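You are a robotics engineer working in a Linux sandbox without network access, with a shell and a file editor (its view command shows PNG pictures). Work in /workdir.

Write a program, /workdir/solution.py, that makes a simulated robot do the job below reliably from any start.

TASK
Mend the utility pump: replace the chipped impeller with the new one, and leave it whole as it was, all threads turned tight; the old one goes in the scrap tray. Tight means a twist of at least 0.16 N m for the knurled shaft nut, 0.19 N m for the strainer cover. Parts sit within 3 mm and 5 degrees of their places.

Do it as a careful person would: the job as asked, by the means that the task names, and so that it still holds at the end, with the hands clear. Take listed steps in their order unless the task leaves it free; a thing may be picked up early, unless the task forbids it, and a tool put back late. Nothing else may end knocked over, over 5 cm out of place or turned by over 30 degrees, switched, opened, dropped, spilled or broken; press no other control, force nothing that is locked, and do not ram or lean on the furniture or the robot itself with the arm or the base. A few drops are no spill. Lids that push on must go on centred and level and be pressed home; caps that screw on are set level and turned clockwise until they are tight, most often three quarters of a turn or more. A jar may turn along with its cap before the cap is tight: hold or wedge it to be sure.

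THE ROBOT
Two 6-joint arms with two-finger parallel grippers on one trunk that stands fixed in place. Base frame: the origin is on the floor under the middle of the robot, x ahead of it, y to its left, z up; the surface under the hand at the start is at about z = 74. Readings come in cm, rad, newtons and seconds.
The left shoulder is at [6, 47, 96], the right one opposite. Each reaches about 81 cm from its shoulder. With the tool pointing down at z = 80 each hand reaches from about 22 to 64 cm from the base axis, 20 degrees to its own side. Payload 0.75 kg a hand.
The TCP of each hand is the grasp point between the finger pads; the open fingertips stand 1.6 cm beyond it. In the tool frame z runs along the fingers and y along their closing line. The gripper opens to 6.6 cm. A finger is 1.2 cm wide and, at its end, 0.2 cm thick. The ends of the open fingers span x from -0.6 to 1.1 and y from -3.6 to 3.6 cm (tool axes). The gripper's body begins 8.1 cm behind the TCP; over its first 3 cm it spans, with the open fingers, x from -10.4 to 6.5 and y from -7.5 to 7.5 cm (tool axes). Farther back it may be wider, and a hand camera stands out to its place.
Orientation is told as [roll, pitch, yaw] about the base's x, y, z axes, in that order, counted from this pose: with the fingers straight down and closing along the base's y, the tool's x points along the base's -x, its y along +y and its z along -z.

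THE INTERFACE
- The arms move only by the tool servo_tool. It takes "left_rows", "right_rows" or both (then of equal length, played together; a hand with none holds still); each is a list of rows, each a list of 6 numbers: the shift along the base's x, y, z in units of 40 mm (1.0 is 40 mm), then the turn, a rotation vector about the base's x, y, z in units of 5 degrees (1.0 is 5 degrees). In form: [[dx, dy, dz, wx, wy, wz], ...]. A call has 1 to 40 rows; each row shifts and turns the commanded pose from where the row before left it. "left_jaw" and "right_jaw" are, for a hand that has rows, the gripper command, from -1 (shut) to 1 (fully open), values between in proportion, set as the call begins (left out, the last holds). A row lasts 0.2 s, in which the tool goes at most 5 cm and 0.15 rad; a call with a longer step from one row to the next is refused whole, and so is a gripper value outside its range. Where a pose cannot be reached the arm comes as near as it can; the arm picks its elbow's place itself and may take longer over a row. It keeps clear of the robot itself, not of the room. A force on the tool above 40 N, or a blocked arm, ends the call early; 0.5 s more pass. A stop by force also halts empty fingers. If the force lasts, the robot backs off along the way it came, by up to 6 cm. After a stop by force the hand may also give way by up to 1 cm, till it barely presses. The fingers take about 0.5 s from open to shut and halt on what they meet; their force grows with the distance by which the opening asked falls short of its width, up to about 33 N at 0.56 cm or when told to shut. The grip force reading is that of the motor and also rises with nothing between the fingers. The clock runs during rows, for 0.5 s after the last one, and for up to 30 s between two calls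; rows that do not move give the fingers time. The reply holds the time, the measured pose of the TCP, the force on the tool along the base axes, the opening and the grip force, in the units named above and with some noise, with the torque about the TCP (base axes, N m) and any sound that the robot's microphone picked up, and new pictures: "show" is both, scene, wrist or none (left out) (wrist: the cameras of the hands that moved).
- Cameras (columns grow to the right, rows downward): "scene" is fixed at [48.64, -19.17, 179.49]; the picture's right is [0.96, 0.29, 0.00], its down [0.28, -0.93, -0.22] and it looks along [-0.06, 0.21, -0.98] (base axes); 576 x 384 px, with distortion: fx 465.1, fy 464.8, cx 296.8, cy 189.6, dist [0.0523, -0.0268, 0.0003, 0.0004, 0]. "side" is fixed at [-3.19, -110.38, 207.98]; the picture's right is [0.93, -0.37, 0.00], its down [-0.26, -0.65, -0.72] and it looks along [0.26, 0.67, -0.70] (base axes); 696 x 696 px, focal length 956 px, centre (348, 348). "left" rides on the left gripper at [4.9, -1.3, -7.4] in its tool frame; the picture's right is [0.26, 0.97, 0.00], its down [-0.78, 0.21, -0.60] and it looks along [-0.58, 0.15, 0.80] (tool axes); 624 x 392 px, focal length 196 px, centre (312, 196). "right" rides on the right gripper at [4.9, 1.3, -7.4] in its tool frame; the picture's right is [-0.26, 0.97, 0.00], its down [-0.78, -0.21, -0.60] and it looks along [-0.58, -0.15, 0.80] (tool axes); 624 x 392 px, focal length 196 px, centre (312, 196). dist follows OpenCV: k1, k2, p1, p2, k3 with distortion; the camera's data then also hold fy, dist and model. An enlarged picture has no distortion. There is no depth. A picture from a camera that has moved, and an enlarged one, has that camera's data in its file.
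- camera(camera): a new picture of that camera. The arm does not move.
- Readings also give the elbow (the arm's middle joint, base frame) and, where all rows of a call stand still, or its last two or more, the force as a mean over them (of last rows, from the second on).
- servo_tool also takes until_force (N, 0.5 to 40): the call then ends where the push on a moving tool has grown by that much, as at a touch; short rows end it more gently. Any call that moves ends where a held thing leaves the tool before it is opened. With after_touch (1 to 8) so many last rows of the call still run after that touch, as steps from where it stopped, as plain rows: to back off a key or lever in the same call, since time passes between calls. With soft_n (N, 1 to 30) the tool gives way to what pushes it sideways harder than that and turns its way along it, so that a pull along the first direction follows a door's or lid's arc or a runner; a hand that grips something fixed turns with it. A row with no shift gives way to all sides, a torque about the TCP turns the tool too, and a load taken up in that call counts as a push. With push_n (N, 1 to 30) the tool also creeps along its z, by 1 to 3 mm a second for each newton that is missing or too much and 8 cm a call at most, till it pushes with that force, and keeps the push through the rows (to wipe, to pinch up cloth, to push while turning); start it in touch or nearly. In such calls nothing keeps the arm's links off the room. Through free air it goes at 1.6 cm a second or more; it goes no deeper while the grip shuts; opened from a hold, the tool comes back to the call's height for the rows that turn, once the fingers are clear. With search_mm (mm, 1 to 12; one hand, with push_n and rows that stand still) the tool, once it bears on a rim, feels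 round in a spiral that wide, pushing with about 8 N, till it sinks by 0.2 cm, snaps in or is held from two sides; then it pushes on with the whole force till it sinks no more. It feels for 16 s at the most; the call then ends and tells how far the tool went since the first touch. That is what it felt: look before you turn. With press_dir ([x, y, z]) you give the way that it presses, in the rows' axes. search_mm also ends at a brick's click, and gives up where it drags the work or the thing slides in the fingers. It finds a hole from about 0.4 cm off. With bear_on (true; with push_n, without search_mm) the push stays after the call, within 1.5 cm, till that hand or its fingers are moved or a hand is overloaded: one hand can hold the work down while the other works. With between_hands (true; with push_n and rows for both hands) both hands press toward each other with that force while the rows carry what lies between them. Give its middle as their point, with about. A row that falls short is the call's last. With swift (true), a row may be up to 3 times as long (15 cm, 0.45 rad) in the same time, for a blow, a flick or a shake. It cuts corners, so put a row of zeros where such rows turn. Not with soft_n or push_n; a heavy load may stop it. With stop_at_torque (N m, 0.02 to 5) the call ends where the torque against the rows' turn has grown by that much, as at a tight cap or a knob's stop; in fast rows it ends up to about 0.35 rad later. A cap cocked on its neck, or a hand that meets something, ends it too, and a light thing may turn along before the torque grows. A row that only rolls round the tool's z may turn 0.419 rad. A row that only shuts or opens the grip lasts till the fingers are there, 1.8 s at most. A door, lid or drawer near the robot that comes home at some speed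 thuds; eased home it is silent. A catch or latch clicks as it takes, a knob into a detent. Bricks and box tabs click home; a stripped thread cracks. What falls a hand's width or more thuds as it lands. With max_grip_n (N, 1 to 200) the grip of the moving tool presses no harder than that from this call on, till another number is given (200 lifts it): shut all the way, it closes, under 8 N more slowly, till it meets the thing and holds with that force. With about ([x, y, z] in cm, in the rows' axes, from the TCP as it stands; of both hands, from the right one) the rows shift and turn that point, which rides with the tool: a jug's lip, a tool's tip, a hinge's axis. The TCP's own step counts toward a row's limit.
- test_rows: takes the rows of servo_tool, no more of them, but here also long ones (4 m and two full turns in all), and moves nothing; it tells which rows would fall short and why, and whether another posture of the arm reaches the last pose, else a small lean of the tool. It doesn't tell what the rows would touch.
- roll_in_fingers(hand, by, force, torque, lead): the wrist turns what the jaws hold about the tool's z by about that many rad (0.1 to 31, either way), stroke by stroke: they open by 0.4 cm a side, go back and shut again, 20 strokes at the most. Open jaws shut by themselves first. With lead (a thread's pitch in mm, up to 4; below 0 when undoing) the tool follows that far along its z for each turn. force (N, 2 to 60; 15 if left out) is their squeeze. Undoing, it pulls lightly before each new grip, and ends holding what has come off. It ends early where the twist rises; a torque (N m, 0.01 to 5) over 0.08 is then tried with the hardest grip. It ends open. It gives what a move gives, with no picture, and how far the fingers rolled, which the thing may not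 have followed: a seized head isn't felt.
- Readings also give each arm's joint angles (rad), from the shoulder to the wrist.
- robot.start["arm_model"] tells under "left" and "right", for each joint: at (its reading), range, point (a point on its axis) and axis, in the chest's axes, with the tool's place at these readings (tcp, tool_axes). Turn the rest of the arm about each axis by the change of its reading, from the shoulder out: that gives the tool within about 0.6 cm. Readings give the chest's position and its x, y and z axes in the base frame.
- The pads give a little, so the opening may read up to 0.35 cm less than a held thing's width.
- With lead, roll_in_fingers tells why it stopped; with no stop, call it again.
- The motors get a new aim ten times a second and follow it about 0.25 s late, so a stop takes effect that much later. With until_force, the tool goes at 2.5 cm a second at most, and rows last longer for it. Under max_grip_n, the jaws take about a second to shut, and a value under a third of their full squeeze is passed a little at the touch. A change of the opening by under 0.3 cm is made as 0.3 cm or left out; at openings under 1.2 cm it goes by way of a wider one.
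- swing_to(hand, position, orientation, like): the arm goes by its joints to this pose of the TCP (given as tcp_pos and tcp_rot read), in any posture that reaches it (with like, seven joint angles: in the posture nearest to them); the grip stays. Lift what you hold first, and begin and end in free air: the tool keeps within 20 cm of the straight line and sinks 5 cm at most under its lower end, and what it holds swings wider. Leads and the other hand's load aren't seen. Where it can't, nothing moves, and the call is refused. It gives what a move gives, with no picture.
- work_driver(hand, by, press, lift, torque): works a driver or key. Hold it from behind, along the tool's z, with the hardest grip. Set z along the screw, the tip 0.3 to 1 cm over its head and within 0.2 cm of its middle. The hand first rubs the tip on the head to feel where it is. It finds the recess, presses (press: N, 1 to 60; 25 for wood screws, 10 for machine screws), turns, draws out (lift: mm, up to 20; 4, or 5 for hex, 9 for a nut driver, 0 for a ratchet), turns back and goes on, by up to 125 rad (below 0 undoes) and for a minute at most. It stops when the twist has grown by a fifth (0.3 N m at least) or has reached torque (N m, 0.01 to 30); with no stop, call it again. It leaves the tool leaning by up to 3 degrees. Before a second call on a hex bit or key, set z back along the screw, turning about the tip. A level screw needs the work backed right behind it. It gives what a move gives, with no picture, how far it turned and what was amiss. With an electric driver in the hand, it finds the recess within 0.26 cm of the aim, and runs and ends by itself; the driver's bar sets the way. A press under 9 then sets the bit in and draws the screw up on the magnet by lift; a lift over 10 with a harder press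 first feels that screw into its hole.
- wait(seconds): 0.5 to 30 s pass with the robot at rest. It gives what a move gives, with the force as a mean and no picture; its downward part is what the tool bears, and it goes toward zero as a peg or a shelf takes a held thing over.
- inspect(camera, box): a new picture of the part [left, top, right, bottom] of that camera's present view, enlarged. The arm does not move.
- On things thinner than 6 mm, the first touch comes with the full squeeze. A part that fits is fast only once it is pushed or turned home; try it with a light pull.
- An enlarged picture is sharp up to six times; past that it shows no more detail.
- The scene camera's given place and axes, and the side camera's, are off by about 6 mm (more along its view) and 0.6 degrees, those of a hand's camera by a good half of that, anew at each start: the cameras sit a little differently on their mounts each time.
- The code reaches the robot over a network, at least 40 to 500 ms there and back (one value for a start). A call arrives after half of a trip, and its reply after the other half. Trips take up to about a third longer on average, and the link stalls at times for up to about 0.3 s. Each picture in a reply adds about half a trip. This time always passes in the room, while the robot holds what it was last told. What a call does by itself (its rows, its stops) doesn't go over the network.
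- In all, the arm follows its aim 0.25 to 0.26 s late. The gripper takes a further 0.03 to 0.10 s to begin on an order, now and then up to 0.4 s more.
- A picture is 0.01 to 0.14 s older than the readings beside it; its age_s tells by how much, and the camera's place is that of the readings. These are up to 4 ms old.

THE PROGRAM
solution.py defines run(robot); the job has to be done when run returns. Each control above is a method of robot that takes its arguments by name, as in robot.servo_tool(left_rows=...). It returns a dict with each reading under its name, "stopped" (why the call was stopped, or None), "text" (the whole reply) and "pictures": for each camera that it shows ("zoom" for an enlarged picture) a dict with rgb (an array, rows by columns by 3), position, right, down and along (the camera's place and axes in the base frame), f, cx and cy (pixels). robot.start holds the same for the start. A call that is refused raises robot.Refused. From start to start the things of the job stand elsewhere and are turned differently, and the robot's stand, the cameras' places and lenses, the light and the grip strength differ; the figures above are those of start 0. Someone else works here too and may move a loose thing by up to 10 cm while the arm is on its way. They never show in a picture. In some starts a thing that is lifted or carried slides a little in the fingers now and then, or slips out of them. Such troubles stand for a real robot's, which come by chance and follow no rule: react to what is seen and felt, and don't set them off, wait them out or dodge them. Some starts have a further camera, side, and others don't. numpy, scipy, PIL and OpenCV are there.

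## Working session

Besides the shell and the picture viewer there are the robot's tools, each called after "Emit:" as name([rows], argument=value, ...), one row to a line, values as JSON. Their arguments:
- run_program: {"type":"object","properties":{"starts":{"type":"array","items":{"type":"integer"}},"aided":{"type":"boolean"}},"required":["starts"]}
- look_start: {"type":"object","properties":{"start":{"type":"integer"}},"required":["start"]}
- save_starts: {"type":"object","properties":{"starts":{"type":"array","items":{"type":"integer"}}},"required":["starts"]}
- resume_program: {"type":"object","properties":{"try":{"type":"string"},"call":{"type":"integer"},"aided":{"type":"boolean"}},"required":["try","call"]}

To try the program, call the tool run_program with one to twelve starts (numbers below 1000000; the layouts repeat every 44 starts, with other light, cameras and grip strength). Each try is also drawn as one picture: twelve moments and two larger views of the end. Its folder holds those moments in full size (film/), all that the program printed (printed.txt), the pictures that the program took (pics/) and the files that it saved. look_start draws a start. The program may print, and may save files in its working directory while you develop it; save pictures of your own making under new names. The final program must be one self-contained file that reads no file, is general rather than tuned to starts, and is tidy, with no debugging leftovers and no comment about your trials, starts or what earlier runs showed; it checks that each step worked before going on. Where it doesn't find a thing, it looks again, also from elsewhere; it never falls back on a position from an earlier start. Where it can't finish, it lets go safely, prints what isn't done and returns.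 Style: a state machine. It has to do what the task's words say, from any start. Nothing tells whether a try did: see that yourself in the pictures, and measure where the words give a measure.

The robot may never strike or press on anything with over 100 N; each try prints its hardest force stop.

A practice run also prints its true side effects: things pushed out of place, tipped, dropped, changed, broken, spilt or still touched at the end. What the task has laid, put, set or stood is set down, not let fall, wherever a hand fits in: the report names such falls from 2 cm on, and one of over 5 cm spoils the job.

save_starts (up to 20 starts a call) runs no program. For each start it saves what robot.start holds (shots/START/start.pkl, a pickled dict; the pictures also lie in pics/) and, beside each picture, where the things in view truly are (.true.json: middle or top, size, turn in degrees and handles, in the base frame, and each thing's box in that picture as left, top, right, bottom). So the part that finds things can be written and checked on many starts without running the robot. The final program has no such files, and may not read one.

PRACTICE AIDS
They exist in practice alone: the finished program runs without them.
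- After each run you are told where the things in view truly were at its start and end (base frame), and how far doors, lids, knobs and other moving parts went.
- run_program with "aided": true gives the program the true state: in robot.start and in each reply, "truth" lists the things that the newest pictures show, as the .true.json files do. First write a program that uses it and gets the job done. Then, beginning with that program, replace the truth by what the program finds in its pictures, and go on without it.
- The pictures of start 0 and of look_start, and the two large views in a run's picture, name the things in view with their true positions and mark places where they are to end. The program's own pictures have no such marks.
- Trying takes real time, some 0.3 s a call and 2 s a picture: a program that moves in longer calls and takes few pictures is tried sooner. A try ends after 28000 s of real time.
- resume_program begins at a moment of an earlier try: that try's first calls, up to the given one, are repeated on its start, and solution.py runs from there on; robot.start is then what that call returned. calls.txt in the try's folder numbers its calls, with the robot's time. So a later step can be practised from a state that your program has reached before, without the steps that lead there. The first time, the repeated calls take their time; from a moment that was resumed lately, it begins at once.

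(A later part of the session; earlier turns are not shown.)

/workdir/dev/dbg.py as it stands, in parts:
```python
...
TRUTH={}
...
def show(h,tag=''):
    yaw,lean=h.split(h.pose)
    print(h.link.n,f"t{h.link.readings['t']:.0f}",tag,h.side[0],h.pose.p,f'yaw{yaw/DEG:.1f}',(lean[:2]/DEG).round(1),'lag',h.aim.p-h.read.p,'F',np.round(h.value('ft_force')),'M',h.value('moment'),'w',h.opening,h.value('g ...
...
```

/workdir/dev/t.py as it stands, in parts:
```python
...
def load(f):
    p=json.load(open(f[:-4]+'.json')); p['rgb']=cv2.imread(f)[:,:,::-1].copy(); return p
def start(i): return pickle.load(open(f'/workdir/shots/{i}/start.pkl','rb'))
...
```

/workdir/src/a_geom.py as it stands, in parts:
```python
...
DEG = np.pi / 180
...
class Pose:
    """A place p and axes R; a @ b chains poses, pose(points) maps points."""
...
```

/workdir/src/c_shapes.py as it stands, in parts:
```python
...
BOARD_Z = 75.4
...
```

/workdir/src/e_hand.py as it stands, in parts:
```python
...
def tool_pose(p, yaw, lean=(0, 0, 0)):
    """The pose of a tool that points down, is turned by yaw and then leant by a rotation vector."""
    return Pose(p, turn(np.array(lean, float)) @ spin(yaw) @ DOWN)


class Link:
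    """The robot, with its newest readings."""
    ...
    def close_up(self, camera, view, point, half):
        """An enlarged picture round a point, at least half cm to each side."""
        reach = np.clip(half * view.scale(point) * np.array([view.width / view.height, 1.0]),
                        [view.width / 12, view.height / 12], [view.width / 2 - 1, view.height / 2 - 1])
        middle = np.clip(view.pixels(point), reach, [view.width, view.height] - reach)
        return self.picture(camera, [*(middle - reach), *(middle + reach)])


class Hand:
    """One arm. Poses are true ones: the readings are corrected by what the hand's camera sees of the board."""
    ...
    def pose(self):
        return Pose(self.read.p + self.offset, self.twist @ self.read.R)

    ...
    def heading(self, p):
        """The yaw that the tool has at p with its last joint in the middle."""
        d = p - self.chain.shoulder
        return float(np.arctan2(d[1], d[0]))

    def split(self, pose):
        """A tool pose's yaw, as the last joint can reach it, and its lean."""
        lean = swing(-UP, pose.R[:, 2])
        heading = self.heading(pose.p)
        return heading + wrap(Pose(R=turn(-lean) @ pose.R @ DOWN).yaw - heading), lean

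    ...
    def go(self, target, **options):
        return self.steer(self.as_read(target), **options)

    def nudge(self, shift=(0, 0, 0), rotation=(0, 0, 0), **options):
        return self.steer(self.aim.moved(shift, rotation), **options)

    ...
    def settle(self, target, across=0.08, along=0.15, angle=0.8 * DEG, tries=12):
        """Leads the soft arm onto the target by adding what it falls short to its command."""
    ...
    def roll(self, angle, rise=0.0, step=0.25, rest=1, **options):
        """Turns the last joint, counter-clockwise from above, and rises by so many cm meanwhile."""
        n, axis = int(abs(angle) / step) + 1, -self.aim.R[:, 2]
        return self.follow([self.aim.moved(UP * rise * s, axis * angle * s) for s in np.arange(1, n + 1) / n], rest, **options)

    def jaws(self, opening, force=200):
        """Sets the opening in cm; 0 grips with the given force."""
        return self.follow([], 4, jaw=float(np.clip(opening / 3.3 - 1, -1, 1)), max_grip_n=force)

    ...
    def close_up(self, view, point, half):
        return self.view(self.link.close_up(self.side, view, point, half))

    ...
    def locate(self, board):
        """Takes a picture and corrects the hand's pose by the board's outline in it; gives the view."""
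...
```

```bash
cd /workdir; cat src/c_shapes.py src/e_hand.py
```

```text
# ---------------------------------------------------------------- the things, in cm

TABLE_Z = 74.0
BOARD_Z = 75.4
BOARD_HALF = np.array([11.5, 27.0])
FINGER_TIP = 1.6


def board_shape(eye):
    """The board's outline against the bench; its frame lies in the middle of its top."""
    corners = BOARD_HALF * np.array([[1, -1], [1, 1], [-1, 1], [-1, -1]])
    groups = []
    for a, b in zip(corners, np.roll(corners, -1, 0)):
        outward = (a + b) / 2
        z = TABLE_Z - BOARD_Z if (eye[:2] - outward) @ outward > 0 else 0.0
        groups.append(Edges(*line([*a, z], [*b, z], 50), "warm", 1, 0.012, lit=True))
    return groups


def finger_shape(opening):
    """The outline of both fingertips in the tool's frame, as the hand's camera sees it."""
    def shape(eye):
        groups = []
        for s in (-1, 1):
            near, far = (np.array([x, 0.04 + s * opening / 2, FINGER_TIP]) for x in (0.82, -0.18))
            outer = near + [0, s * 0.15, 0]
            path = [outer + 1.2 * np.array([0.195, s * 0.46, -1]), outer, near, far, far + [-0.33, s * 0.085, -1]]
            path = path[::s]
            groups.append(Edges(*joined([line(path[i], path[i + 1], 16) for i in range(4) if size(path[i] - path[i + 1]) > 0.5]),
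                                "light", -1, 8))
        return groups
    return shape


def nominal_mount(side):
    s = 1 if side == "left" else -1
    axes = [[s * 0.257, 0.9665, 0], [-0.775, s * 0.2055, -0.5975], [-0.577, s * 0.153, 0.802]]
    return Pose([4.86, -s * 1.28, -7.4], turn(rotvec(np.array(axes).T)))


def find_mount(picture, side, opening):
    """The pose of a hand's camera in the tool's frame, from where it sees the fingertips; None if it doesn't."""
    mount = nominal_mount(side)
    view, shape = View(picture, mount), finger_shape(opening)
    k = view.f[0] / 200
    steps = np.arange(-1.2, 1.21, 0.12)
    guesses = [Pose(mount.R @ [a, b, c]) for a, b, c in itertools.product(steps, steps, steps[::2])]
    guess, = best_poses(view, shape, guesses, 1.5 * k)
    fit = fit_edges(view, shape, guess, [0.5] * 3 + [1e-4] * 3, [3 * k, 1.5 * k, k, 2], Pose(), noise=0.7)
    return fit.pose.inv() @ mount if min(fit.shares) > 0.6 else None


def fit_board(view, board, pivot, lost):
    """Where the board seems to be in a hand's view; lost means that the hand's error isn't known yet."""
    sigma = [1.5] * 3 + [4 * DEG] * 3 if lost else [0.6] * 3 + [1.2 * DEG] * 3
    guesses = [board]
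    if lost:
        steps = np.arange(-10, 10.1, 2) * DEG
        poses = [board.moved(rotation=w, pivot=view.pose.p) for w in itertools.product(steps, steps, steps)]
        guesses = best_poses(view, board_shape, poses, 5, keep=4)
    fits = [fit_edges(view, board_shape, g, sigma, [12, 8, 5, 3, 2, 2], board, pivot, 0.35) for g in guesses]
    return max(fits, key=lambda fit: fit.count)


# ---------------------------------------------------------------- the hands

class Stuck(Exception):
    """The job can't go on."""


def tool_pose(p, yaw, lean=(0, 0, 0)):
    """The pose of a tool that points down, is turned by yaw and then leant by a rotation vector."""
    return Pose(p, turn(np.array(lean, float)) @ spin(yaw) @ DOWN)


class Link:
    """The robot, with its newest readings."""

    def __init__(self, robot):
        self.robot, self.readings = robot, dict(robot.start)

    def call(self, control, **arguments):
        reply = getattr(self.robot, control)(**arguments)
        self.readings.update(reply)
        return reply

    def picture(self, camera, box=None):
        if box is None:
            return self.call("camera", camera=camera)["pictures"][camera]
        return self.call("inspect", camera=camera, box=[int(round(b)) for b in box])["pictures"]["zoom"]

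    def close_up(self, camera, view, point, half):
        """An enlarged picture round a point, at least half cm to each side."""
        reach = np.clip(half * view.scale(point) * np.array([view.width / view.height, 1.0]),
                        [view.width / 12, view.height / 12], [view.width / 2 - 1, view.height / 2 - 1])
        middle = np.clip(view.pixels(point), reach, [view.width, view.height] - reach)
        return self.picture(camera, [*(middle - reach), *(middle + reach)])


class Hand:
    """One arm. Poses are true ones: the readings are corrected by what the hand's camera sees of the board."""

    def __init__(self, link, side):
        self.link, self.side = link, side
        self.chain = Chain(link.robot.start, side)
        self.mount = nominal_mount(side)
        self.offset, self.twist, self.lost = np.zeros(3), np.eye(3), True
        self.aim = self.read

    def value(self, name):
        return self.link.readings[f"{self.side}_{name}"]

    @property
    def read(self):
        return Pose(self.value("tcp_pos"), Rotation.from_euler("xyz", self.value("tcp_rot")).as_matrix() @ DOWN)

    @property
    def pose(self):
        return Pose(self.read.p + self.offset, self.twist @ self.read.R)

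    @property
    def opening(self):
        return self.value("gripper_width")

    @property
    def wrist(self):
        """The last joint's angle, counter-clockwise from above."""
        return self.value("joint angles")[6] * np.sign(self.chain.axes[5][2])

    def as_read(self, pose):
        return Pose(pose.p - self.offset, self.twist.T @ pose.R)

    def heading(self, p):
        """The yaw that the tool has at p with its last joint in the middle."""
        d = p - self.chain.shoulder
        return float(np.arctan2(d[1], d[0]))

    def split(self, pose):
        """A tool pose's yaw, as the last joint can reach it, and its lean."""
        lean = swing(-UP, pose.R[:, 2])
        heading = self.heading(pose.p)
        return heading + wrap(Pose(R=turn(-lean) @ pose.R @ DOWN).yaw - heading), lean

    def follow(self, aims, rest=0, jaw=None, **options):
        """Runs through commanded poses, one a row; gives the reply."""
        rows, last = [], self.aim
        for aim in aims:
            rows.append([*((aim.p - last.p) / 4), *(rotvec(aim.R @ last.R.T) / (5 * DEG))])
            last = aim
        rows += [[0.0] * 6] * rest
        if jaw is not None:
            options[f"{self.side}_jaw"] = jaw
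        for first in range(0, len(rows), 40):
            reply = self.link.call("servo_tool", **{f"{self.side}_rows": rows[first:first + 40]}, **options)
            if reply["stopped"]:
                last = self.read
                break
        self.aim = last
        return reply

    def steer(self, aim, step=2.5, rest=2, **options):
        """Takes the commanded pose straight to aim, by at most step cm a row."""
        (yaw0, lean0), (yaw1, lean1), p0 = self.split(self.aim), self.split(aim), self.aim.p
        n = int(max(size(aim.p - p0) / step, (abs(yaw1 - yaw0) + size(lean1 - lean0)) / 0.13)) + 1
        return self.follow([tool_pose(p0 + s * (aim.p - p0), yaw0 + s * (yaw1 - yaw0), lean0 + s * (lean1 - lean0))
                            for s in np.arange(1, n + 1) / n], rest, **options)

    def go(self, target, **options):
        return self.steer(self.as_read(target), **options)

    def nudge(self, shift=(0, 0, 0), rotation=(0, 0, 0), **options):
        return self.steer(self.aim.moved(shift, rotation), **options)

    def miss(self, target):
        return target.p - self.pose.p, rotvec(target.R @ self.pose.R.T)

    def settle(self, target, across=0.08, along=0.15, angle=0.8 * DEG, tries=12):
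        """Leads the soft arm onto the target by adding what it falls short to its command."""
        for _ in range(tries):
            shift, rotation = self.miss(target)
            if size(shift[:2]) < across and abs(shift[2]) < along and size(rotation) < angle:
                return True
            self.nudge(shift, 0.7 * rotation, step=max(0.3, size(shift) / 4), rest=1)
        return False

    def roll(self, angle, rise=0.0, step=0.25, rest=1, **options):
        """Turns the last joint, counter-clockwise from above, and rises by so many cm meanwhile."""
        n, axis = int(abs(angle) / step) + 1, -self.aim.R[:, 2]
        return self.follow([self.aim.moved(UP * rise * s, axis * angle * s) for s in np.arange(1, n + 1) / n], rest, **options)

    def jaws(self, opening, force=200):
        """Sets the opening in cm; 0 grips with the given force."""
        return self.follow([], 4, jaw=float(np.clip(opening / 3.3 - 1, -1, 1)), max_grip_n=force)

    def view(self, picture=None):
        return View(picture or self.link.picture(self.side), self.pose @ self.mount)

    def close_up(self, view, point, half):
        return self.view(self.link.close_up(self.side, view, point, half))

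    def calibrate(self):
        mount = find_mount(self.link.picture(self.side, [212, 105, 412, 231]), self.side, self.opening)
        self.mount = mount or self.mount
        return mount is not None

    def locate(self, board):
        """Takes a picture and corrects the hand's pose by the board's outline in it; gives the view."""
        view = self.view()
        fit = fit_board(view, board, self.pose.p, self.lost)
        self.fit = fit
        true = board @ fit.pose.inv() @ self.pose
        self.offset, self.twist, self.lost = true.p - self.read.p, true.R @ self.read.R.T, False
        view.pose = self.pose @ self.mount
        return view
```

```bash
cd /workdir; cat dev/dbg.py dev/t.py dev/mk.sh dev/mont.py; cat dev/e7.py dev/e8.py
```

```text
import pickle, traceback
np.set_printoptions(precision=2, suppress=True, linewidth=220)
LOG=[]
_call=Link.call
def _logged(self,control,**a):
    r=_call(self,control,**a)
    self.n=getattr(self,'n',0)+1
    for t in r.get('truth',[]): TRUTH[t['name']]=t
    LOG.append(dict(n=self.n,name=control,k=a,r={k:v for k,v in self.readings.items() if k not in('pictures','arm_model')},stopped=r.get('stopped'),pics={c:{k:v for k,v in p.items() if k!='rgb'} for c,p in r.get('pictures',{}).items()}))
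    return r
Link.call=_logged
TRUTH={}
_view=Hand.view
def _v(self,picture=None):
    v=_view(self,picture); LOG[-1].update(vpose=(v.pose.p,v.pose.R),mount=(self.mount.p,self.mount.R),side=self.side); LOG[-1]['view']=v; return v
Hand.view=_v
def show(h,tag=''):
    yaw,lean=h.split(h.pose)
    print(h.link.n,f"t{h.link.readings['t']:.0f}",tag,h.side[0],h.pose.p,f'yaw{yaw/DEG:.1f}',(lean[:2]/DEG).round(1),'lag',h.aim.p-h.read.p,'F',np.round(h.value('ft_force')),'M',h.value('moment'),'w',h.opening,h.value('grip_force'),h.link.readings.get('stopped') or '')
def save():
    for e in LOG:
        if 'view' in e: v=e.pop('view'); e['vpose']=(v.pose.p,v.pose.R)
    pickle.dump(LOG,open('log.pkl','wb'))
def dev(fn):
    def run(robot):
        for t in robot.start.get('truth',[]): TRUTH[t['name']]=t
        try: fn(robot)
        except Exception: print(traceback.format_exc()[-900:])
        finally: save()
    return run
import sys,glob,pickle,json,time
for _f in sorted(glob.glob('/workdir/src/*.py')): exec(compile(open(_f).read(),_f,'exec'))
np.set_printoptions(precision=3, suppress=True, linewidth=220)
def load(f):
    p=json.load(open(f[:-4]+'.json')); p['rgb']=cv2.imread(f)[:,:,::-1].copy(); return p
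def start(i): return pickle.load(open(f'/workdir/shots/{i}/start.pkl','rb'))
def truth(i):
    T={}
    for f in glob.glob(f'/workdir/shots/{i}/pics/*.true.json'):
        for t in json.load(open(f))['things']: T[t['name']]=t
    return T
def readpose(r,h): return Pose(r[h+'_tcp_pos'],Rotation.from_euler('xyz',r[h+'_tcp_rot']).as_matrix()@DOWN)
def draw(view,items,k=1.0,gamma=1.0,nrm=0):
    im=cv2.resize(((view.rgb[:,:,::-1]/255)**gamma*255).astype(np.uint8),None,fx=k,fy=k,interpolation=cv2.INTER_CUBIC)
    for shape,pose in items:
        for e in shape(pose.inv()(view.pose.p)):
            _,u,n=project_edges(view,e,pose); f,at,_=match_edges(view,e,pose,2)
            for a,b,ok in zip(u,n,f):
                if abs(a).max()<5000:
                    c=(0,255,0) if ok else (0,0,255)
                    cv2.circle(im,tuple(np.round((a*k-.5)*16).astype(int)),12,c,-1,cv2.LINE_AA,4)
                    if nrm: cv2.line(im,tuple((a*k).astype(int)),tuple((a*k+b*nrm).astype(int)),c,1)
    return im
def mont(ims,nc,out='/workdir/m.png',W=None,labels=None):
    if W: ims=[cv2.resize(i,None,fx=W/i.shape[1],fy=W/i.shape[1],interpolation=cv2.INTER_AREA) for i in ims]
    H=max(i.shape[0] for i in ims);W=max(i.shape[1] for i in ims);o=[]
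    for k,i in enumerate(ims):
        z=np.zeros((H,W,3),np.uint8); z[:i.shape[0],:i.shape[1]]=i; o.append(z)
        if labels: cv2.putText(z,str(labels[k]),(3,13),0,0.45,(0,0,0),3);cv2.putText(z,str(labels[k]),(3,13),0,0.45,(0,255,255),1)
    while len(o)%nc: o.append(o[0]*0)
    cv2.imwrite(out,np.vstack([np.hstack(o[k:k+nc]) for k in range(0,len(o),nc)]))
def views(run):
    d=f'/workdir/runs/{run}/'; L=pickle.load(open(d+'log.pkl','rb'))
    fs=[f for f in sorted(glob.glob(d+'pics/*.png')) if '/000_' not in f]; E=[e for e in L if e['pics']]
    out={}
    for e,f in zip(E,fs[len(fs)-len(E):]):
        v=View(load(f),Pose(*e['vpose']) if 'vpose' in e else None); v.e=e; v.picture=load(f); out[f.split('/')[-1][:3]]=v
    return out
def ortho(v,c,half,step=0.02,gamma=0.7):
    s=np.arange(-half,half+step/2,step); g=np.stack(np.broadcast_arrays(s[None,:],-s[:,None],0.0),-1)+c
    u=(v.pixels(g)-0.5).astype(np.float32)
    im=cv2.remap(((v.rgb[:,:,::-1]/255)**gamma*255).astype(np.uint8),u[...,0],u[...,1],cv2.INTER_CUBIC)
    n=len(s)//2
    for k in range(-int(half),int(half)+1):
        for l in range(-int(half),int(half)+1): cv2.drawMarker(im,(n+int(round(k/step)),n+int(round(l/step))),(255,255,0),cv2.MARKER_CROSS,5)
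    return im
#!/bin/bash
cd /workdir; cat src/*.py dev/dbg.py "$@" > solution.py
import sys,cv2,numpy as np
out=sys.argv[1]; nc=int(sys.argv[2]); W=int(sys.argv[3]); fs=sys.argv[4:]
ims=[]
for f in fs:
    im=cv2.imread(f); H=int(W*392/624); s=min(W/im.shape[1],H/im.shape[0])
    im=cv2.resize(im,None,fx=s,fy=s,interpolation=cv2.INTER_AREA)
    o=np.zeros((H,W,3),np.uint8); o[:im.shape[0],:im.shape[1]]=im[:H,:W]
    lab=f.split('/'); lab=(lab[-3][:14]+' ' if len(lab)>2 else '')+lab[-1][:-4]
    cv2.putText(o,lab,(3,12),0,0.4,(0,0,0),3);cv2.putText(o,lab,(3,12),0,0.4,(0,255,255),1); ims.append(o)
while len(ims)%nc: ims.append(ims[0]*0)
cv2.imwrite(out,np.vstack([np.hstack(ims[k:k+nc]) for k in range(0,len(ims),nc)]))
@dev
def run(robot):
    link=Link(robot); L,R=Hand(link,'left'),Hand(link,'right')
    board=Pose([*TRUTH['pump repair board']['centre'][:2],BOARD_Z])
    R.go(tool_pose([25,-35,105],0))
    h=L
    c=board([0,16,20]); h.go(tool_pose(c+[0,0,8],0)); h.go(tool_pose(c,0))
    print('mount',h.calibrate(),h.mount.p)
    ax=board([2,0,0]); at=lambda z,yaw: tool_pose([ax[0],ax[1],z],yaw)
    h.go(tool_pose(c+[0,0,3],0)); h.go(at(98,0)); h.locate(board); y0=h.heading(ax)-2.75
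    h.go(at(97,y0)); h.locate(board); h.settle(at(96,y0),0.15,0.3); h.nudge([0,0,-2.7],step=0.5)
    z=93.3
    for k in range(3):
        h.locate(board); h.settle(at(z,y0),0.1,0.15,1*DEG); show(h,'set')
        h.jaws(0); show(h,'grip')
        for i in range(4):
            h.roll(1.37,0.4*1.37/6.28); show(h)
        h.nudge([0,0,1.2],step=0.3); show(h,'pull'); up=h.pose.p[2]-z
        v=h.locate(board); h.link.picture('side',[270,260,380,370])
        if up>0.75: break
        h.nudge([0,0,-1.2],step=0.3); h.jaws(6.6); z+=0.35; h.roll(-5.48)
    h.nudge([0,0,5],step=0.5); show(h); h.locate(board)
    T=tool_pose(board([-2,16,23.5]),h.split(h.pose)[0]); h.go(T); h.go(tool_pose(T.p,0)); h.locate(board)
    h.go(tool_pose(board([-2,16,8]),0)); v=h.locate(board); show(h); h.close_up(v,h.pose([0,0,2]),5)
    h.nudge([0,0,-3.5],step=0.25,until_force=4); show(h,'down'); h.jaws(6.6); show(h); h.nudge([0,0,16]); h.locate(board)
    h.go(at(97,0)); v=h.locate(board); h.close_up(v,np.r_[ax[:2],89],4)
    h.go(at(92.5,0)); v=h.locate(board); h.close_up(v,np.r_[ax[:2],89],3)
    h.go(tool_pose([ax[0]-6,ax[1],95],0)); v=h.locate(board); h.close_up(v,np.r_[ax[:2],89],4)
    h.go(tool_pose(board([-2,16,24]),0))
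    link.picture('side',[280,290,396,406]); link.picture('scene',[245,110,341,174])
def setup(robot,mount):
    link=Link(robot); robot.start['arm_model']=pickle.load(open('/workdir/shots/0/start.pkl','rb'))['arm_model'] if 'arm_model' not in robot.start else robot.start['arm_model']
    L,R=Hand(link,'left'),Hand(link,'right'); L.mount=Pose(mount,L.mount.R)
    return link,L,R
@dev
def run(robot):
    link,h,R=setup(robot,[5.09,-1.24,-7.56])
    board=Pose([36.5,10,BOARD_Z]); ax=np.array([38.4,9.9,0]); at=lambda z,yaw: tool_pose([ax[0],ax[1],z],yaw)
    h.go(at(98,0)); h.locate(board); y0=h.heading(ax)-2.75
    h.go(at(96,y0),jaw=0.1); h.locate(board); h.settle(at(93.5,y0),0.15,0.3)
    z=91.35
    for k in range(4):
        h.nudge([0,0,z-h.pose.p[2]],step=0.4); v=h.locate(board); h.settle(at(z,y0),0.1,0.15,1*DEG); show(h,'set')
        h.jaws(0); show(h,'grip'); h.close_up(v,np.r_[ax[:2],90],2.5)
        for i in range(4):
            h.roll(1.37,0.15*1.37/6.28); show(h); print('    ',TRUTH.get('knurled shaft nut'),TRUTH.get('chipped impeller',{}).get('yaw'))
        z0=h.pose.p[2]
        h.nudge([0,0,1.2],step=0.3); show(h,'pull'); up=h.pose.p[2]-z0
        if up>0.45: break
        h.nudge([0,0,-0.9],step=0.3); h.jaws(3.6); h.nudge([0,0,1.5]); z+=0.13; h.roll(-5.48)
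    h.nudge([0,0,3],step=0.5); show(h); v=h.locate(board); h.close_up(v,np.r_[ax[:2],91],4)
    T=tool_pose(board([-6,9,19]),h.split(h.pose)[0]); h.go(T); h.go(tool_pose(T.p,0)); h.locate(board)
    h.go(tool_pose(board([-6,9,4]),0)); v=h.locate(board); show(h); h.close_up(v,h.pose([0,0,1]),2.5)
    h.nudge([0,0,-3.5],step=0.25,until_force=4); show(h,'down'); h.jaws(4); show(h); h.nudge([0,0,4]); v=h.locate(board); h.close_up(v,board([-6,9,0.6]),2.5); h.nudge([0,0,14],jaw=1)
    h.go(at(94,0)); v=h.locate(board); h.close_up(v,np.r_[ax[:2],89],3)
```

```bash
cd /workdir; cat runs/011_start0/printed.txt | cut -c1-260; tail -30 runs/011_start0/calls.txt | cut -c1-200; ls runs/011_start0 runs/011_start0/pics; cat shots/0/pics/000_scene.true.json | head -150
```

```text
15 t148 set l [38.44  9.89 91.25] yaw-206.3 [0.  0.1] lag [-0.06 -0.68  0.3 ] F [-5.  7. -2.] M [-0.04, -0.09, -0.05] w 3.66 0.0 
16 t149 grip l [38.48  9.9  91.25] yaw-206.3 [ 0.1 -0. ] lag [-0.1  -0.69  0.3 ] F [1. 1. 2.] M [0.09, 0.0, 0.15] w 2.15 32.6 
18 t151  l [38.5   9.97 91.25] yaw-128.8 [-0.8  1.2] lag [-0.12 -0.76  0.33] F [ 2. -3.  6.] M [0.26, -0.06, -0.13] w 2.11 33.0 
     {'name': 'knurled shaft nut', 'centre': [38.4, 9.9, 90.2], 'size': [2.3, 2.2, 1.2], 'yaw': -23.0, 'tilt': 0, 'foot_top_z': [89.6, 90.8]} -90.0
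19 t153  l [38.45  9.98 91.28] yaw-49.7 [-2.   0.1] lag [-0.07 -0.77  0.34] F [ 3. -2.  4.] M [0.19, 0.16, -0.12] w 2.11 32.8 
     {'name': 'knurled shaft nut', 'centre': [38.5, 9.9, 90.2], 'size': [2.3, 2.2, 1.2], 'yaw': 57.0, 'tilt': 0, 'foot_top_z': [89.6, 90.8]} -90.0
20 t155  l [38.39  9.93 91.36] yaw28.8 [-1.2 -1.7] lag [-0.01 -0.72  0.29] F [-4.  8. -4.] M [0.04, -0.01, -0.13] w 2.11 33.3 
     {'name': 'knurled shaft nut', 'centre': [38.5, 9.9, 90.2], 'size': [2.3, 2.2, 1.2], 'yaw': 136.0, 'tilt': 0, 'foot_top_z': [89.6, 90.8]} -90.0
21 t157  l [38.42  9.9  91.38] yaw107.1 [ 0.1 -1.1] lag [-0.04 -0.69  0.3 ] F [-2.  4. -2.] M [0.12, 0.06, -0.18] w 2.07 32.8 
     {'name': 'knurled shaft nut', 'centre': [38.5, 9.9, 90.2], 'size': [2.3, 2.2, 1.2], 'yaw': -145.0, 'tilt': 0, 'foot_top_z': [89.6, 90.8]} -90.0
22 t159 pull l [38.32  9.98 91.44] yaw107.4 [ 0.7 -0.4] lag [ 0.06 -0.77  1.44] F [ -6.   7. -14.] M [-0.2, -0.26, -0.09] w 2.07 33.3 
33 t177 set l [38.34  9.91 91.59] yaw-206.4 [0.3 0.2] lag [ 0.   -0.77  1.05] F [-1. -0. -4.] M [-0.05, -0.04, 0.09] w 3.59 0.0 
34 t179 grip l [38.42  9.94 91.58] yaw-206.4 [0.3 0. ] lag [-0.08 -0.8   1.06] F [ 5. -4. -0.] M [0.13, 0.07, 0.1] w 2.15 32.6 
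36 t181  l [38.45  9.89 91.6 ] yaw-129.0 [-1.2  0.7] lag [-0.11 -0.75  1.08] F [ 6. -7.  0.] M [0.14, -0.17, -0.12] w 2.15 32.9 
     {'name': 'knurled shaft nut', 'centre': [38.5, 10.0, 90.3], 'size': [2.3, 2.2, 1.2], 'yaw': -67.0, 'tilt': 0, 'foot_top_z': [89.7, 90.9]} -89.0
37 t183  l [38.57  9.92 91.63] yaw-50.2 [-2.1 -0.3] lag [-0.23 -0.78  1.08] F [ 7. -8. -0.] M [0.36, 0.05, -0.11] w 2.15 32.6 
     {'name': 'knurled shaft nut', 'centre': [38.5, 10.0, 90.3], 'size': [2.3, 2.2, 1.2], 'yaw': 14.0, 'tilt': 0, 'foot_top_z': [89.7, 90.9]} -89.0
38 t185  l [38.55 10.03 91.7 ] yaw28.4 [-1.4 -1.7] lag [-0.21 -0.89  1.04] F [ 5. -4. -5.] M [-0.03, 0.1, -0.13] w 2.15 33.5 
     {'name': 'knurled shaft nut', 'centre': [38.5, 10.0, 90.3], 'size': [2.3, 2.2, 1.2], 'yaw': 94.0, 'tilt': 0, 'foot_top_z': [89.7, 90.9]} -89.0
39 t187  l [38.38 10.1  91.78] yaw106.6 [-0.1 -1.3] lag [-0.04 -0.96  0.99] F [ -5.   8. -12.] M [-0.2, -0.18, -0.18] w 2.11 33.3 
     {'name': 'knurled shaft nut', 'centre': [38.5, 10.0, 90.4], 'size': [2.3, 2.2, 1.2], 'yaw': 175.0, 'tilt': 0, 'foot_top_z': [89.8, 91.0]} -89.0
40 t189 pull l [38.22 10.2  92.09] yaw106.8 [ 0.7 -0.5] lag [ 0.12 -1.06  1.88] F [ -5.   7. -18.] M [-0.21, -0.24, -0.11] w 2.11 33.0 
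49 t205 set l [38.4   9.88 91.58] yaw-206.5 [0.1 0.1] lag [ 0.07 -0.69 -0.03] F [-7. 10. -2.] M [-0.08, -0.01, -0.08] w 3.59 0.0 
50 t206 grip l [38.48  9.99 91.56] yaw-206.4 [0.4 0. ] lag [-0.01 -0.8  -0.01] F [-2.  4.  2.] M [0.08, 0.15, -0.14] w 2.18 33.4 
52 t208  l [38.52  9.96 91.57] yaw-128.1 [-0.7  0.9] lag [-0.05 -0.77  0.02] F [ 2. -0.  3.] M [0.26, 0.0, -0.09] w 2.15 32.5 
     {'name': 'knurled shaft nut', 'centre': [38.5, 10.0, 90.4], 'size': [2.3, 2.2, 1.2], 'yaw': -103.0, 'tilt': 0, 'foot_top_z': [89.8, 91.0]} -89.0
53 t210  l [38.59  9.96 91.61] yaw-49.6 [-2.3 -0.4] lag [-0.12 -0.77  0.01] F [ 5. -5.  6.] M [0.32, 0.16, -0.08] w 2.15 33.1 
     {'name': 'knurled shaft nut', 'centre': [38.5, 10.0, 90.4], 'size': [2.3, 2.2, 1.2], 'yaw': -23.0, 'tilt': 0, 'foot_top_z': [89.8, 91.0]} -89.0
54 t212  l [38.57 10.   91.66] yaw29.4 [-1.1 -1.7] lag [-0.1  -0.81 -0.01] F [-5.  8. -0.] M [0.02, 0.13, -0.1] w 2.15 33.0 
     {'name': 'knurled shaft nut', 'centre': [38.5, 10.0, 90.4], 'size': [2.3, 2.2, 1.2], 'yaw': 57.0, 'tilt': 0, 'foot_top_z': [89.8, 91.0]} -89.0
55 t214  l [38.51 10.03 91.66] yaw107.4 [ 0.5 -0.9] lag [-0.04 -0.84  0.03] F [-5.  8. -1.] M [-0.04, -0.06, -0.17] w 2.15 32.7 
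     {'name': 'knurled shaft nut', 'centre': [38.5, 10.0, 90.5], 'size': [2.3, 2.2, 1.2], 'yaw': 135.0, 'tilt': 0, 'foot_top_z': [89.9, 91.1]} -89.0
56 t216 pull l [38.47 10.04 91.68] yaw107.6 [ 1.1 -0.4] lag [ 0.   -0.85  1.21] F [ -4.   7. -12.] M [-0.26, -0.15, -0.06] w 2.15 32.6 
65 t232 set l [38.31  9.89 91.65] yaw-206.6 [0.5 0.6] lag [-0.03 -0.73  0.84] F [ 1. -1. -3.] M [0.04, 0.04, 0.11] w 3.63 0.1 
66 t234 grip l [38.44 10.01 91.64] yaw-206.4 [0.5 0.5] lag [-0.16 -0.85  0.85] F [ 2. -4.  0.] M [0.16, 0.07, 0.15] w 2.18 32.9 
68 t236  l [38.48  9.89 91.68] yaw-128.5 [-0.9  1.1] lag [-0.2  -0.73  0.84] F [ 8. -7.  0.] M [0.04, -0.17, -0.14] w 2.18 32.9 
     {'name': 'knurled shaft nut', 'centre': [38.5, 10.0, 90.5], 'size': [2.3, 2.2, 1.2], 'yaw': -146.0, 'tilt': 0, 'foot_top_z': [89.9, 91.1]} -89.0
69 t238  l [38.6   9.91 91.71] yaw-49.9 [-2.3 -0.2] lag [-0.32 -0.75  0.84] F [ 9. -8.  0.] M [0.12, 0.15, -0.1] w 2.18 33.2 
     {'name': 'knurled shaft nut', 'centre': [38.5, 10.0, 90.5], 'size': [2.3, 2.2, 1.2], 'yaw': -68.0, 'tilt': 0, 'foot_top_z': [89.9, 91.1]} -89.0
70 t240  l [38.57 10.04 91.77] yaw28.9 [-1.3 -1.6] lag [-0.29 -0.88  0.82] F [-1.  3. -7.] M [0.01, -0.11, -0.12] w 2.18 32.5 
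     {'name': 'knurled shaft nut', 'centre': [38.5, 10.0, 90.6], 'size': [2.3, 2.2, 1.2], 'yaw': 11.0, 'tilt': 0, 'foot_top_z': [90.0, 91.2]} -89.0
71 t242  l [38.46 10.07 91.83] yaw107.2 [ 0.2 -0.8] lag [-0.18 -0.91  0.79] F [-1.  3. -7.] M [0.07, 0.02, -0.15] w 2.18 32.7 
     {'name': 'knurled shaft nut', 'centre': [38.5, 10.0, 90.6], 'size': [2.3, 2.2, 1.2], 'yaw': 90.0, 'tilt': 0, 'foot_top_z': [90.0, 91.2]} -88.0
72 t244 pull l [38.33 10.18 92.24] yaw107.5 [ 0.9 -0.2] lag [-0.05 -1.02  1.58] F [ -6.  11. -18.] M [-0.21, -0.2, -0.15] w 2.18 33.0 
77 t256  l [38.39  9.78 96.9 ] yaw-206.0 [0.1 0.4] lag [-0.11 -0.62  0.52] F [-1.  3. -3.] M [-0.1, -0.11, 0.09] w 3.59 0.0 
84 t268  l [30.62 19.49 80.54] yaw0.5 [-0.2 -1.5] lag [-0.12 -0.47 -1.13] F [ 1. -1.  4.] M [0.1, 0.1, -0.02] w 3.59 0.0 
86 t272 down l [30.61 19.38 76.99] yaw0.5 [-0.2 -1.5] lag [0. 0. 0.] F [0. 1. 1.] M [0.0, 0.03, -0.05] w 3.59 0.2 stopped in row 17 (left hand): the force on the tool changed by as much as was asked; the commanded pose now lies on the row's line, as far along 
87 t274  l [30.61 19.35 77.  ] yaw0.5 [-0.2 -1.6] lag [ 0.    0.03 -0.01] F [0. 0. 1.] M [0.01, 0.02, 0.0] w 4.0 0.1 
151 232.4 s servo_tool
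152 234.0 s servo_tool
153 234.1 s inspect
154 236.1 s servo_tool
155 238.1 s servo_tool
156 240.1 s servo_tool
157 242.1 s servo_tool
158 244.1 s servo_tool
159 245.9 s servo_tool
160 247.4 s servo_tool
161 248.6 s servo_tool
162 253.8 s servo_tool
163 256.2 s servo_tool
164 256.3 s camera
165 256.4 s inspect
166 258.7 s servo_tool
167 265.2 s servo_tool
168 265.3 s camera
169 267.6 s servo_tool
170 267.7 s camera
171 267.8 s inspect
172 272.0 s servo_tool
173 273.6 s servo_tool
174 275.0 s servo_tool
175 275.0 s camera
176 275.2 s inspect
177 277.4 s servo_tool
178 279.4 s servo_tool
179 279.5 s camera
180 279.6 s inspect
runs/011_start0:
calls.txt
film
film.png
log.pkl
pics
printed.txt
solution.py

runs/011_start0/pics:
107_zoom.json
107_zoom.png
109_left.json
109_left.png
112_left.json
112_left.png
120_left.json
120_left.png
126_zoom.json
126_zoom.png
140_left.json
140_left.png
147_zoom.json
147_zoom.png
161_left.json
161_left.png
166_zoom.json
166_zoom.png
179_left.json
179_left.png
184_zoom.json
184_zoom.png
197_left.json
197_left.png
198_zoom.json
198_zoom.png
201_left.json
201_left.png
204_left.json
204_left.png
205_zoom.json
205_zoom.png
209_left.json
209_left.png
210_zoom.json
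210_zoom.png
213_left.json
213_left.png
214_zoom.json
214_zoom.png
{"time_s": 0.0, "things": [{"name": "new impeller", "centre": [31.0, -2.5, 76.9], "size": [5.4, 5.6, 1.4], "yaw": -90.0, "tilt": 0, "foot_top_z": [76.2, 77.5], "box": [231, 183, 255, 208]}, {"name": "strainer cover", "centre": [38.5, 10.0, 90.3], "size": [8.4, 8.4, 6.2], "yaw": -90.0, "tilt": 0, "foot_top_z": [87.2, 93.4], "box": [269, 113, 311, 159]}, {"name": "scrap tray inside", "top": [63.9, -21.5, 74.4], "size": [11.0, 11.0], "yaw": -91.0}, {"name": "utility pump", "centre": [40.0, 10.0, 83.0], "size": [11.2, 14.2, 15.2], "yaw": -90.0, "tilt": 0, "foot_top_z": [75.4, 90.5], "box": [263, 120, 330, 181]}, {"name": "pump repair board", "centre": [36.5, 10.0, 75.5], "size": [54.0, 23.0, 3.0], "yaw": -90.0, "tilt": 0, "foot_top_z": [74.0, 77.0], "box": [197, 59, 359, 281]}, {"name": "leaflet", "centre": [65.4, 8.5, 87.3], "size": [42.0, 19.3, 26.5], "yaw": -80.0, "tilt": 0, "foot_top_z": [74.0, 100.5], "box": [351, 58, 470, 293]}]}
```

View /workdir/start0/pics/000_side.png

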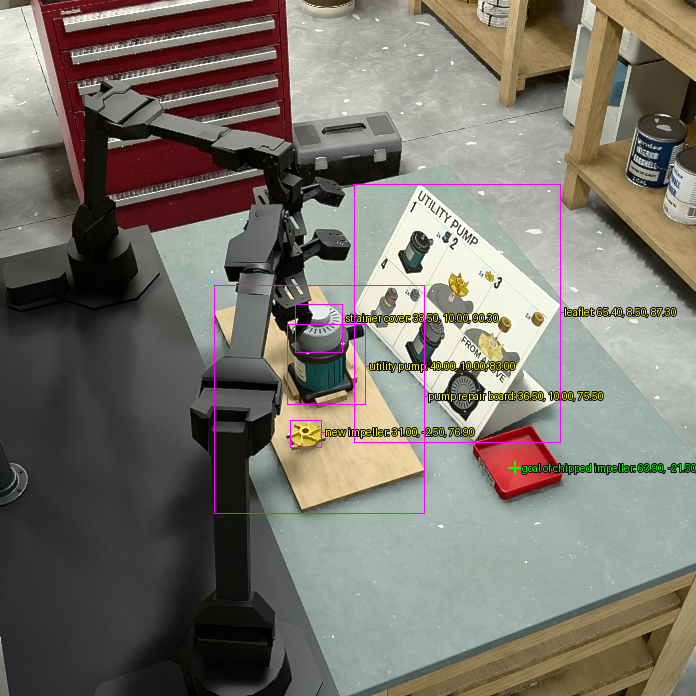

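```bash
cd /workdir; cat >> dev/dbg.py <<'EOF'
def setup(robot,mount=(5.09,-1.24,-7.56),n=0):
    link=Link(robot)
    if 'arm_model' not in robot.start: robot.start['arm_model']=pickle.load(open(f'/workdir/shots/{n}/start.pkl','rb'))['arm_model']
    L,R=Hand(link,'left'),Hand(link,'right'); L.mount=Pose(mount,L.mount.R)
    return link,L,R
def tr(*names):
    for k,t in TRUTH.items():
        if any(n in k for n in names): print('     ',k,t.get('centre'),t.get('foot_top_z'),'yaw',t.get('yaw'),'tilt',t.get('tilt'))
EOF
cat > dev/e9.py <<'EOF'
@dev
def run(robot):
    link,h,R=setup(robot)
    board=Pose([36.5,10,BOARD_Z]); ax=np.array([38.45,9.95,0]); at=lambda z,yaw: tool_pose([ax[0],ax[1],z],yaw)
    h.nudge([0,0,4]); y0=h.heading(ax)-2.75
    h.go(at(98,0)); h.locate(board)
    h.go(at(96,y0),jaw=0.1); h.locate(board); h.settle(at(93.5,y0),0.15,0.3)
    z=91.8
    for k in range(5):
        h.nudge([0,0,z-h.pose.p[2]],step=0.4); v=h.locate(board); h.settle(at(z,y0),0.1,0.15,1*DEG); show(h,'set')
        h.jaws(0); show(h,'grip'); h.close_up(v,np.r_[ax[:2],90],2.5); tr('nut')
        h.nudge([0,0,0.5]); z0=h.pose.p[2]
        for i in range(4):
            h.roll(1.37,0.15*1.37/6.28); show(h); tr('nut')
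        h.nudge([0,0,0.6],step=0.3); show(h,'pull'); up=h.pose.p[2]-z0; tr('nut','pump')
        if up>0.7: break
        h.nudge([0,0,-0.9],step=0.3); h.jaws(3.6); tr('nut'); h.nudge([0,0,1.5]); z+=0.13; h.roll(-5.48)
    h.nudge([0,0,3],step=0.5); show(h); v=h.locate(board); h.close_up(v,np.r_[ax[:2],91],4); tr('nut')
    T=tool_pose(board([-6,9,19]),h.split(h.pose)[0]); h.go(T); h.go(tool_pose(T.p,0)); h.locate(board)
    h.go(tool_pose(board([-6,9,4]),0)); v=h.locate(board); show(h); h.close_up(v,h.pose([0,0,1]),2.5)
    h.nudge([0,0,-3.5],step=0.25,until_force=4); show(h,'down'); tr('nut'); h.jaws(4); show(h); h.nudge([0,0,4]); v=h.locate(board); h.close_up(v,board([-6,9,0.6]),2.5); tr('nut'); h.nudge([0,0,14],jaw=1)
    h.go(at(94,0)); v=h.locate(board); h.close_up(v,np.r_[ax[:2],89],3)
EOF
dev/mk.sh dev/e9.py
```

```text
(no output)
```

Emit:
resume_program(try="011_start0", call=162, aided=true)

```text
start 0: the program ran to its end; ended at 440 s after 124 calls; force stops 0; side effects: none; picture: runs/012_start0/film.png
truly, at the start (base frame, cm): new impeller middle [31.0, -2.5, 76.9], turned -90.0 degrees; strainer cover middle [38.5, 10.0, 90.3], turned -90.0 degrees; scrap tray inside top [63.9, -21.5, 74.4], turned -91.0 degrees; utility pump middle [40.0, 10.0, 83.0], turned -90.0 degrees; pump repair board middle [36.5, 10.0, 75.5], turned -90.0 degrees; leaflet middle [65.4, 8.5, 87.3], turned -80.0 degrees
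truly, at the end (base frame, cm): new impeller middle [31.0, -2.5, 76.9], turned -90.0 degrees; knurled shaft nut middle [30.4, 18.7, 76.0], turned 141.0 degrees; strainer cover middle [34.6, 26.2, 78.5], turned -166.0 degrees; chipped impeller middle [38.5, 10.0, 88.9], turned -89.0 degrees; scrap tray inside top [63.9, -21.5, 74.4], turned -91.0 degrees; utility pump middle [40.0, 10.0, 83.0], turned -89.0 degrees; pump repair board middle [36.5, 10.0, 75.5], turned -90.0 degrees; leaflet middle [65.4, 8.5, 87.3], turned -80.0 degrees; scrap tray middle [63.9, -21.5, 75.3], turned -91.0 degrees
aw -89.0 tilt 0
      pump repair board [36.5, 10.0, 75.5] [74.0, 77.0] yaw -90.0 tilt 0
      knurled shaft nut [38.5, 10.0, 90.9] [90.3, 91.5] yaw -68.0 tilt 0
98 t405 set l [38.44  9.86 92.31] yaw-206.4 [ 0. -0.] lag [0.19 0.01 0.83] F [ 4. -5. -3.] M [0.11, -0.01, 0.05] w 3.63 0.0 
99 t407 grip l [38.5   9.93 92.34] yaw-206.3 [-0.  -0.1] lag [ 0.13 -0.06  0.8 ] F [ 4. -5. -0.] M [0.1, -0.01, -0.03] w 2.11 33.1 
      knurled shaft nut [38.5, 10.0, 90.9] [90.3, 91.5] yaw -66.0 tilt 0
102 t410  l [38.62  9.97 93.63] yaw-128.0 [ 1.2 -0.7] lag [ 0.01 -0.1   0.05] F [-4.  7. -3.] M [-0.14, -0.01, -0.09] w 2.11 33.0 
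      knurled shaft nut [38.6, 10.0, 92.2] [91.5, 92.8] yaw 12.0 tilt 2
103 t412  l [38.4   9.74 94.04] yaw-49.9 [1.4 0.6] lag [ 0.23  0.13 -0.33] F [-6.  6. -1.] M [0.14, 0.0, -0.08] w 2.11 32.8 
      knurled shaft nut [38.4, 9.8, 92.6] [92.0, 93.3] yaw 90.0 tilt 2
104 t414  l [38.44  9.46 93.97] yaw28.1 [-0.2  1.6] lag [ 0.19  0.41 -0.23] F [ 3. -3.  2.] M [0.14, -0.01, -0.16] w 2.11 33.5 
      knurled shaft nut [38.4, 9.5, 92.6] [92.0, 93.2] yaw 168.0 tilt 2
105 t416  l [38.4   9.51 93.32] yaw107.3 [-0.9  0.9] lag [0.23 0.36 0.46] F [ 8. -9. -2.] M [-0.08, 0.01, -0.09] w 2.11 32.9 
      knurled shaft nut [38.4, 9.5, 91.9] [91.3, 92.5] yaw -113.0 tilt 1
106 t417 pull l [38.21  9.76 93.52] yaw107.3 [-0.4  1.3] lag [0.42 0.11 0.86] F [ 1. -2. -5.] M [-0.15, -0.05, -0.04] w 2.11 32.7 
      knurled shaft nut [38.1, 9.8, 92.1] [91.5, 92.8] yaw -113.0 tilt 2
      utility pump [40.0, 10.0, 83.0] [75.4, 90.5] yaw -89.0 tilt 0
      pump repair board [36.5, 10.0, 75.5] [74.0, 77.0] yaw -90.0 tilt 0
107 t420  l [38.32  9.61 96.32] yaw107.3 [-0.4  1.3] lag [0.31 0.26 1.06] F [ 1. -1. -5.] M [-0.1, -0.01, 0.0] w 2.11 32.9 
      knurled shaft nut [38.2, 9.6, 94.9] [94.3, 95.6] yaw -113.0 tilt 2
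114 t428  l [30.35 18.84 80.64] yaw0.2 [1.4 1. ] lag [ 0.13  0.19 -1.25] F [ 1. -0.  3.] M [0.04, 0.09, 0.02] w 2.11 33.3 
116 t432 down l [30.34 18.88 77.38] yaw-0.0 [1.5 1.1] lag [0. 0. 0.] F [0. 1. 2.] M [-0.11, 0.01, -0.03] w 2.11 33.0 stopped in row 16 (left hand): the force on the tool changed by as much as was asked; the commanded pose now lies on the row's line, as far along as the tool got
      knurled shaft nut [30.4, 18.7, 76.0] [75.4, 76.7] yaw 141.0 tilt 2
117 t434  l [30.35 18.88 77.38] yaw-0.0 [1.5 1. ] lag [-0.01  0.    0.  ] F [0. 0. 0.] M [-0.03, 0.02, 0.03] w 4.0 0.0 
      knurled shaft nut [30.4, 18.7, 76.0] [75.4, 76.6] yaw 141.0 tilt 0
```

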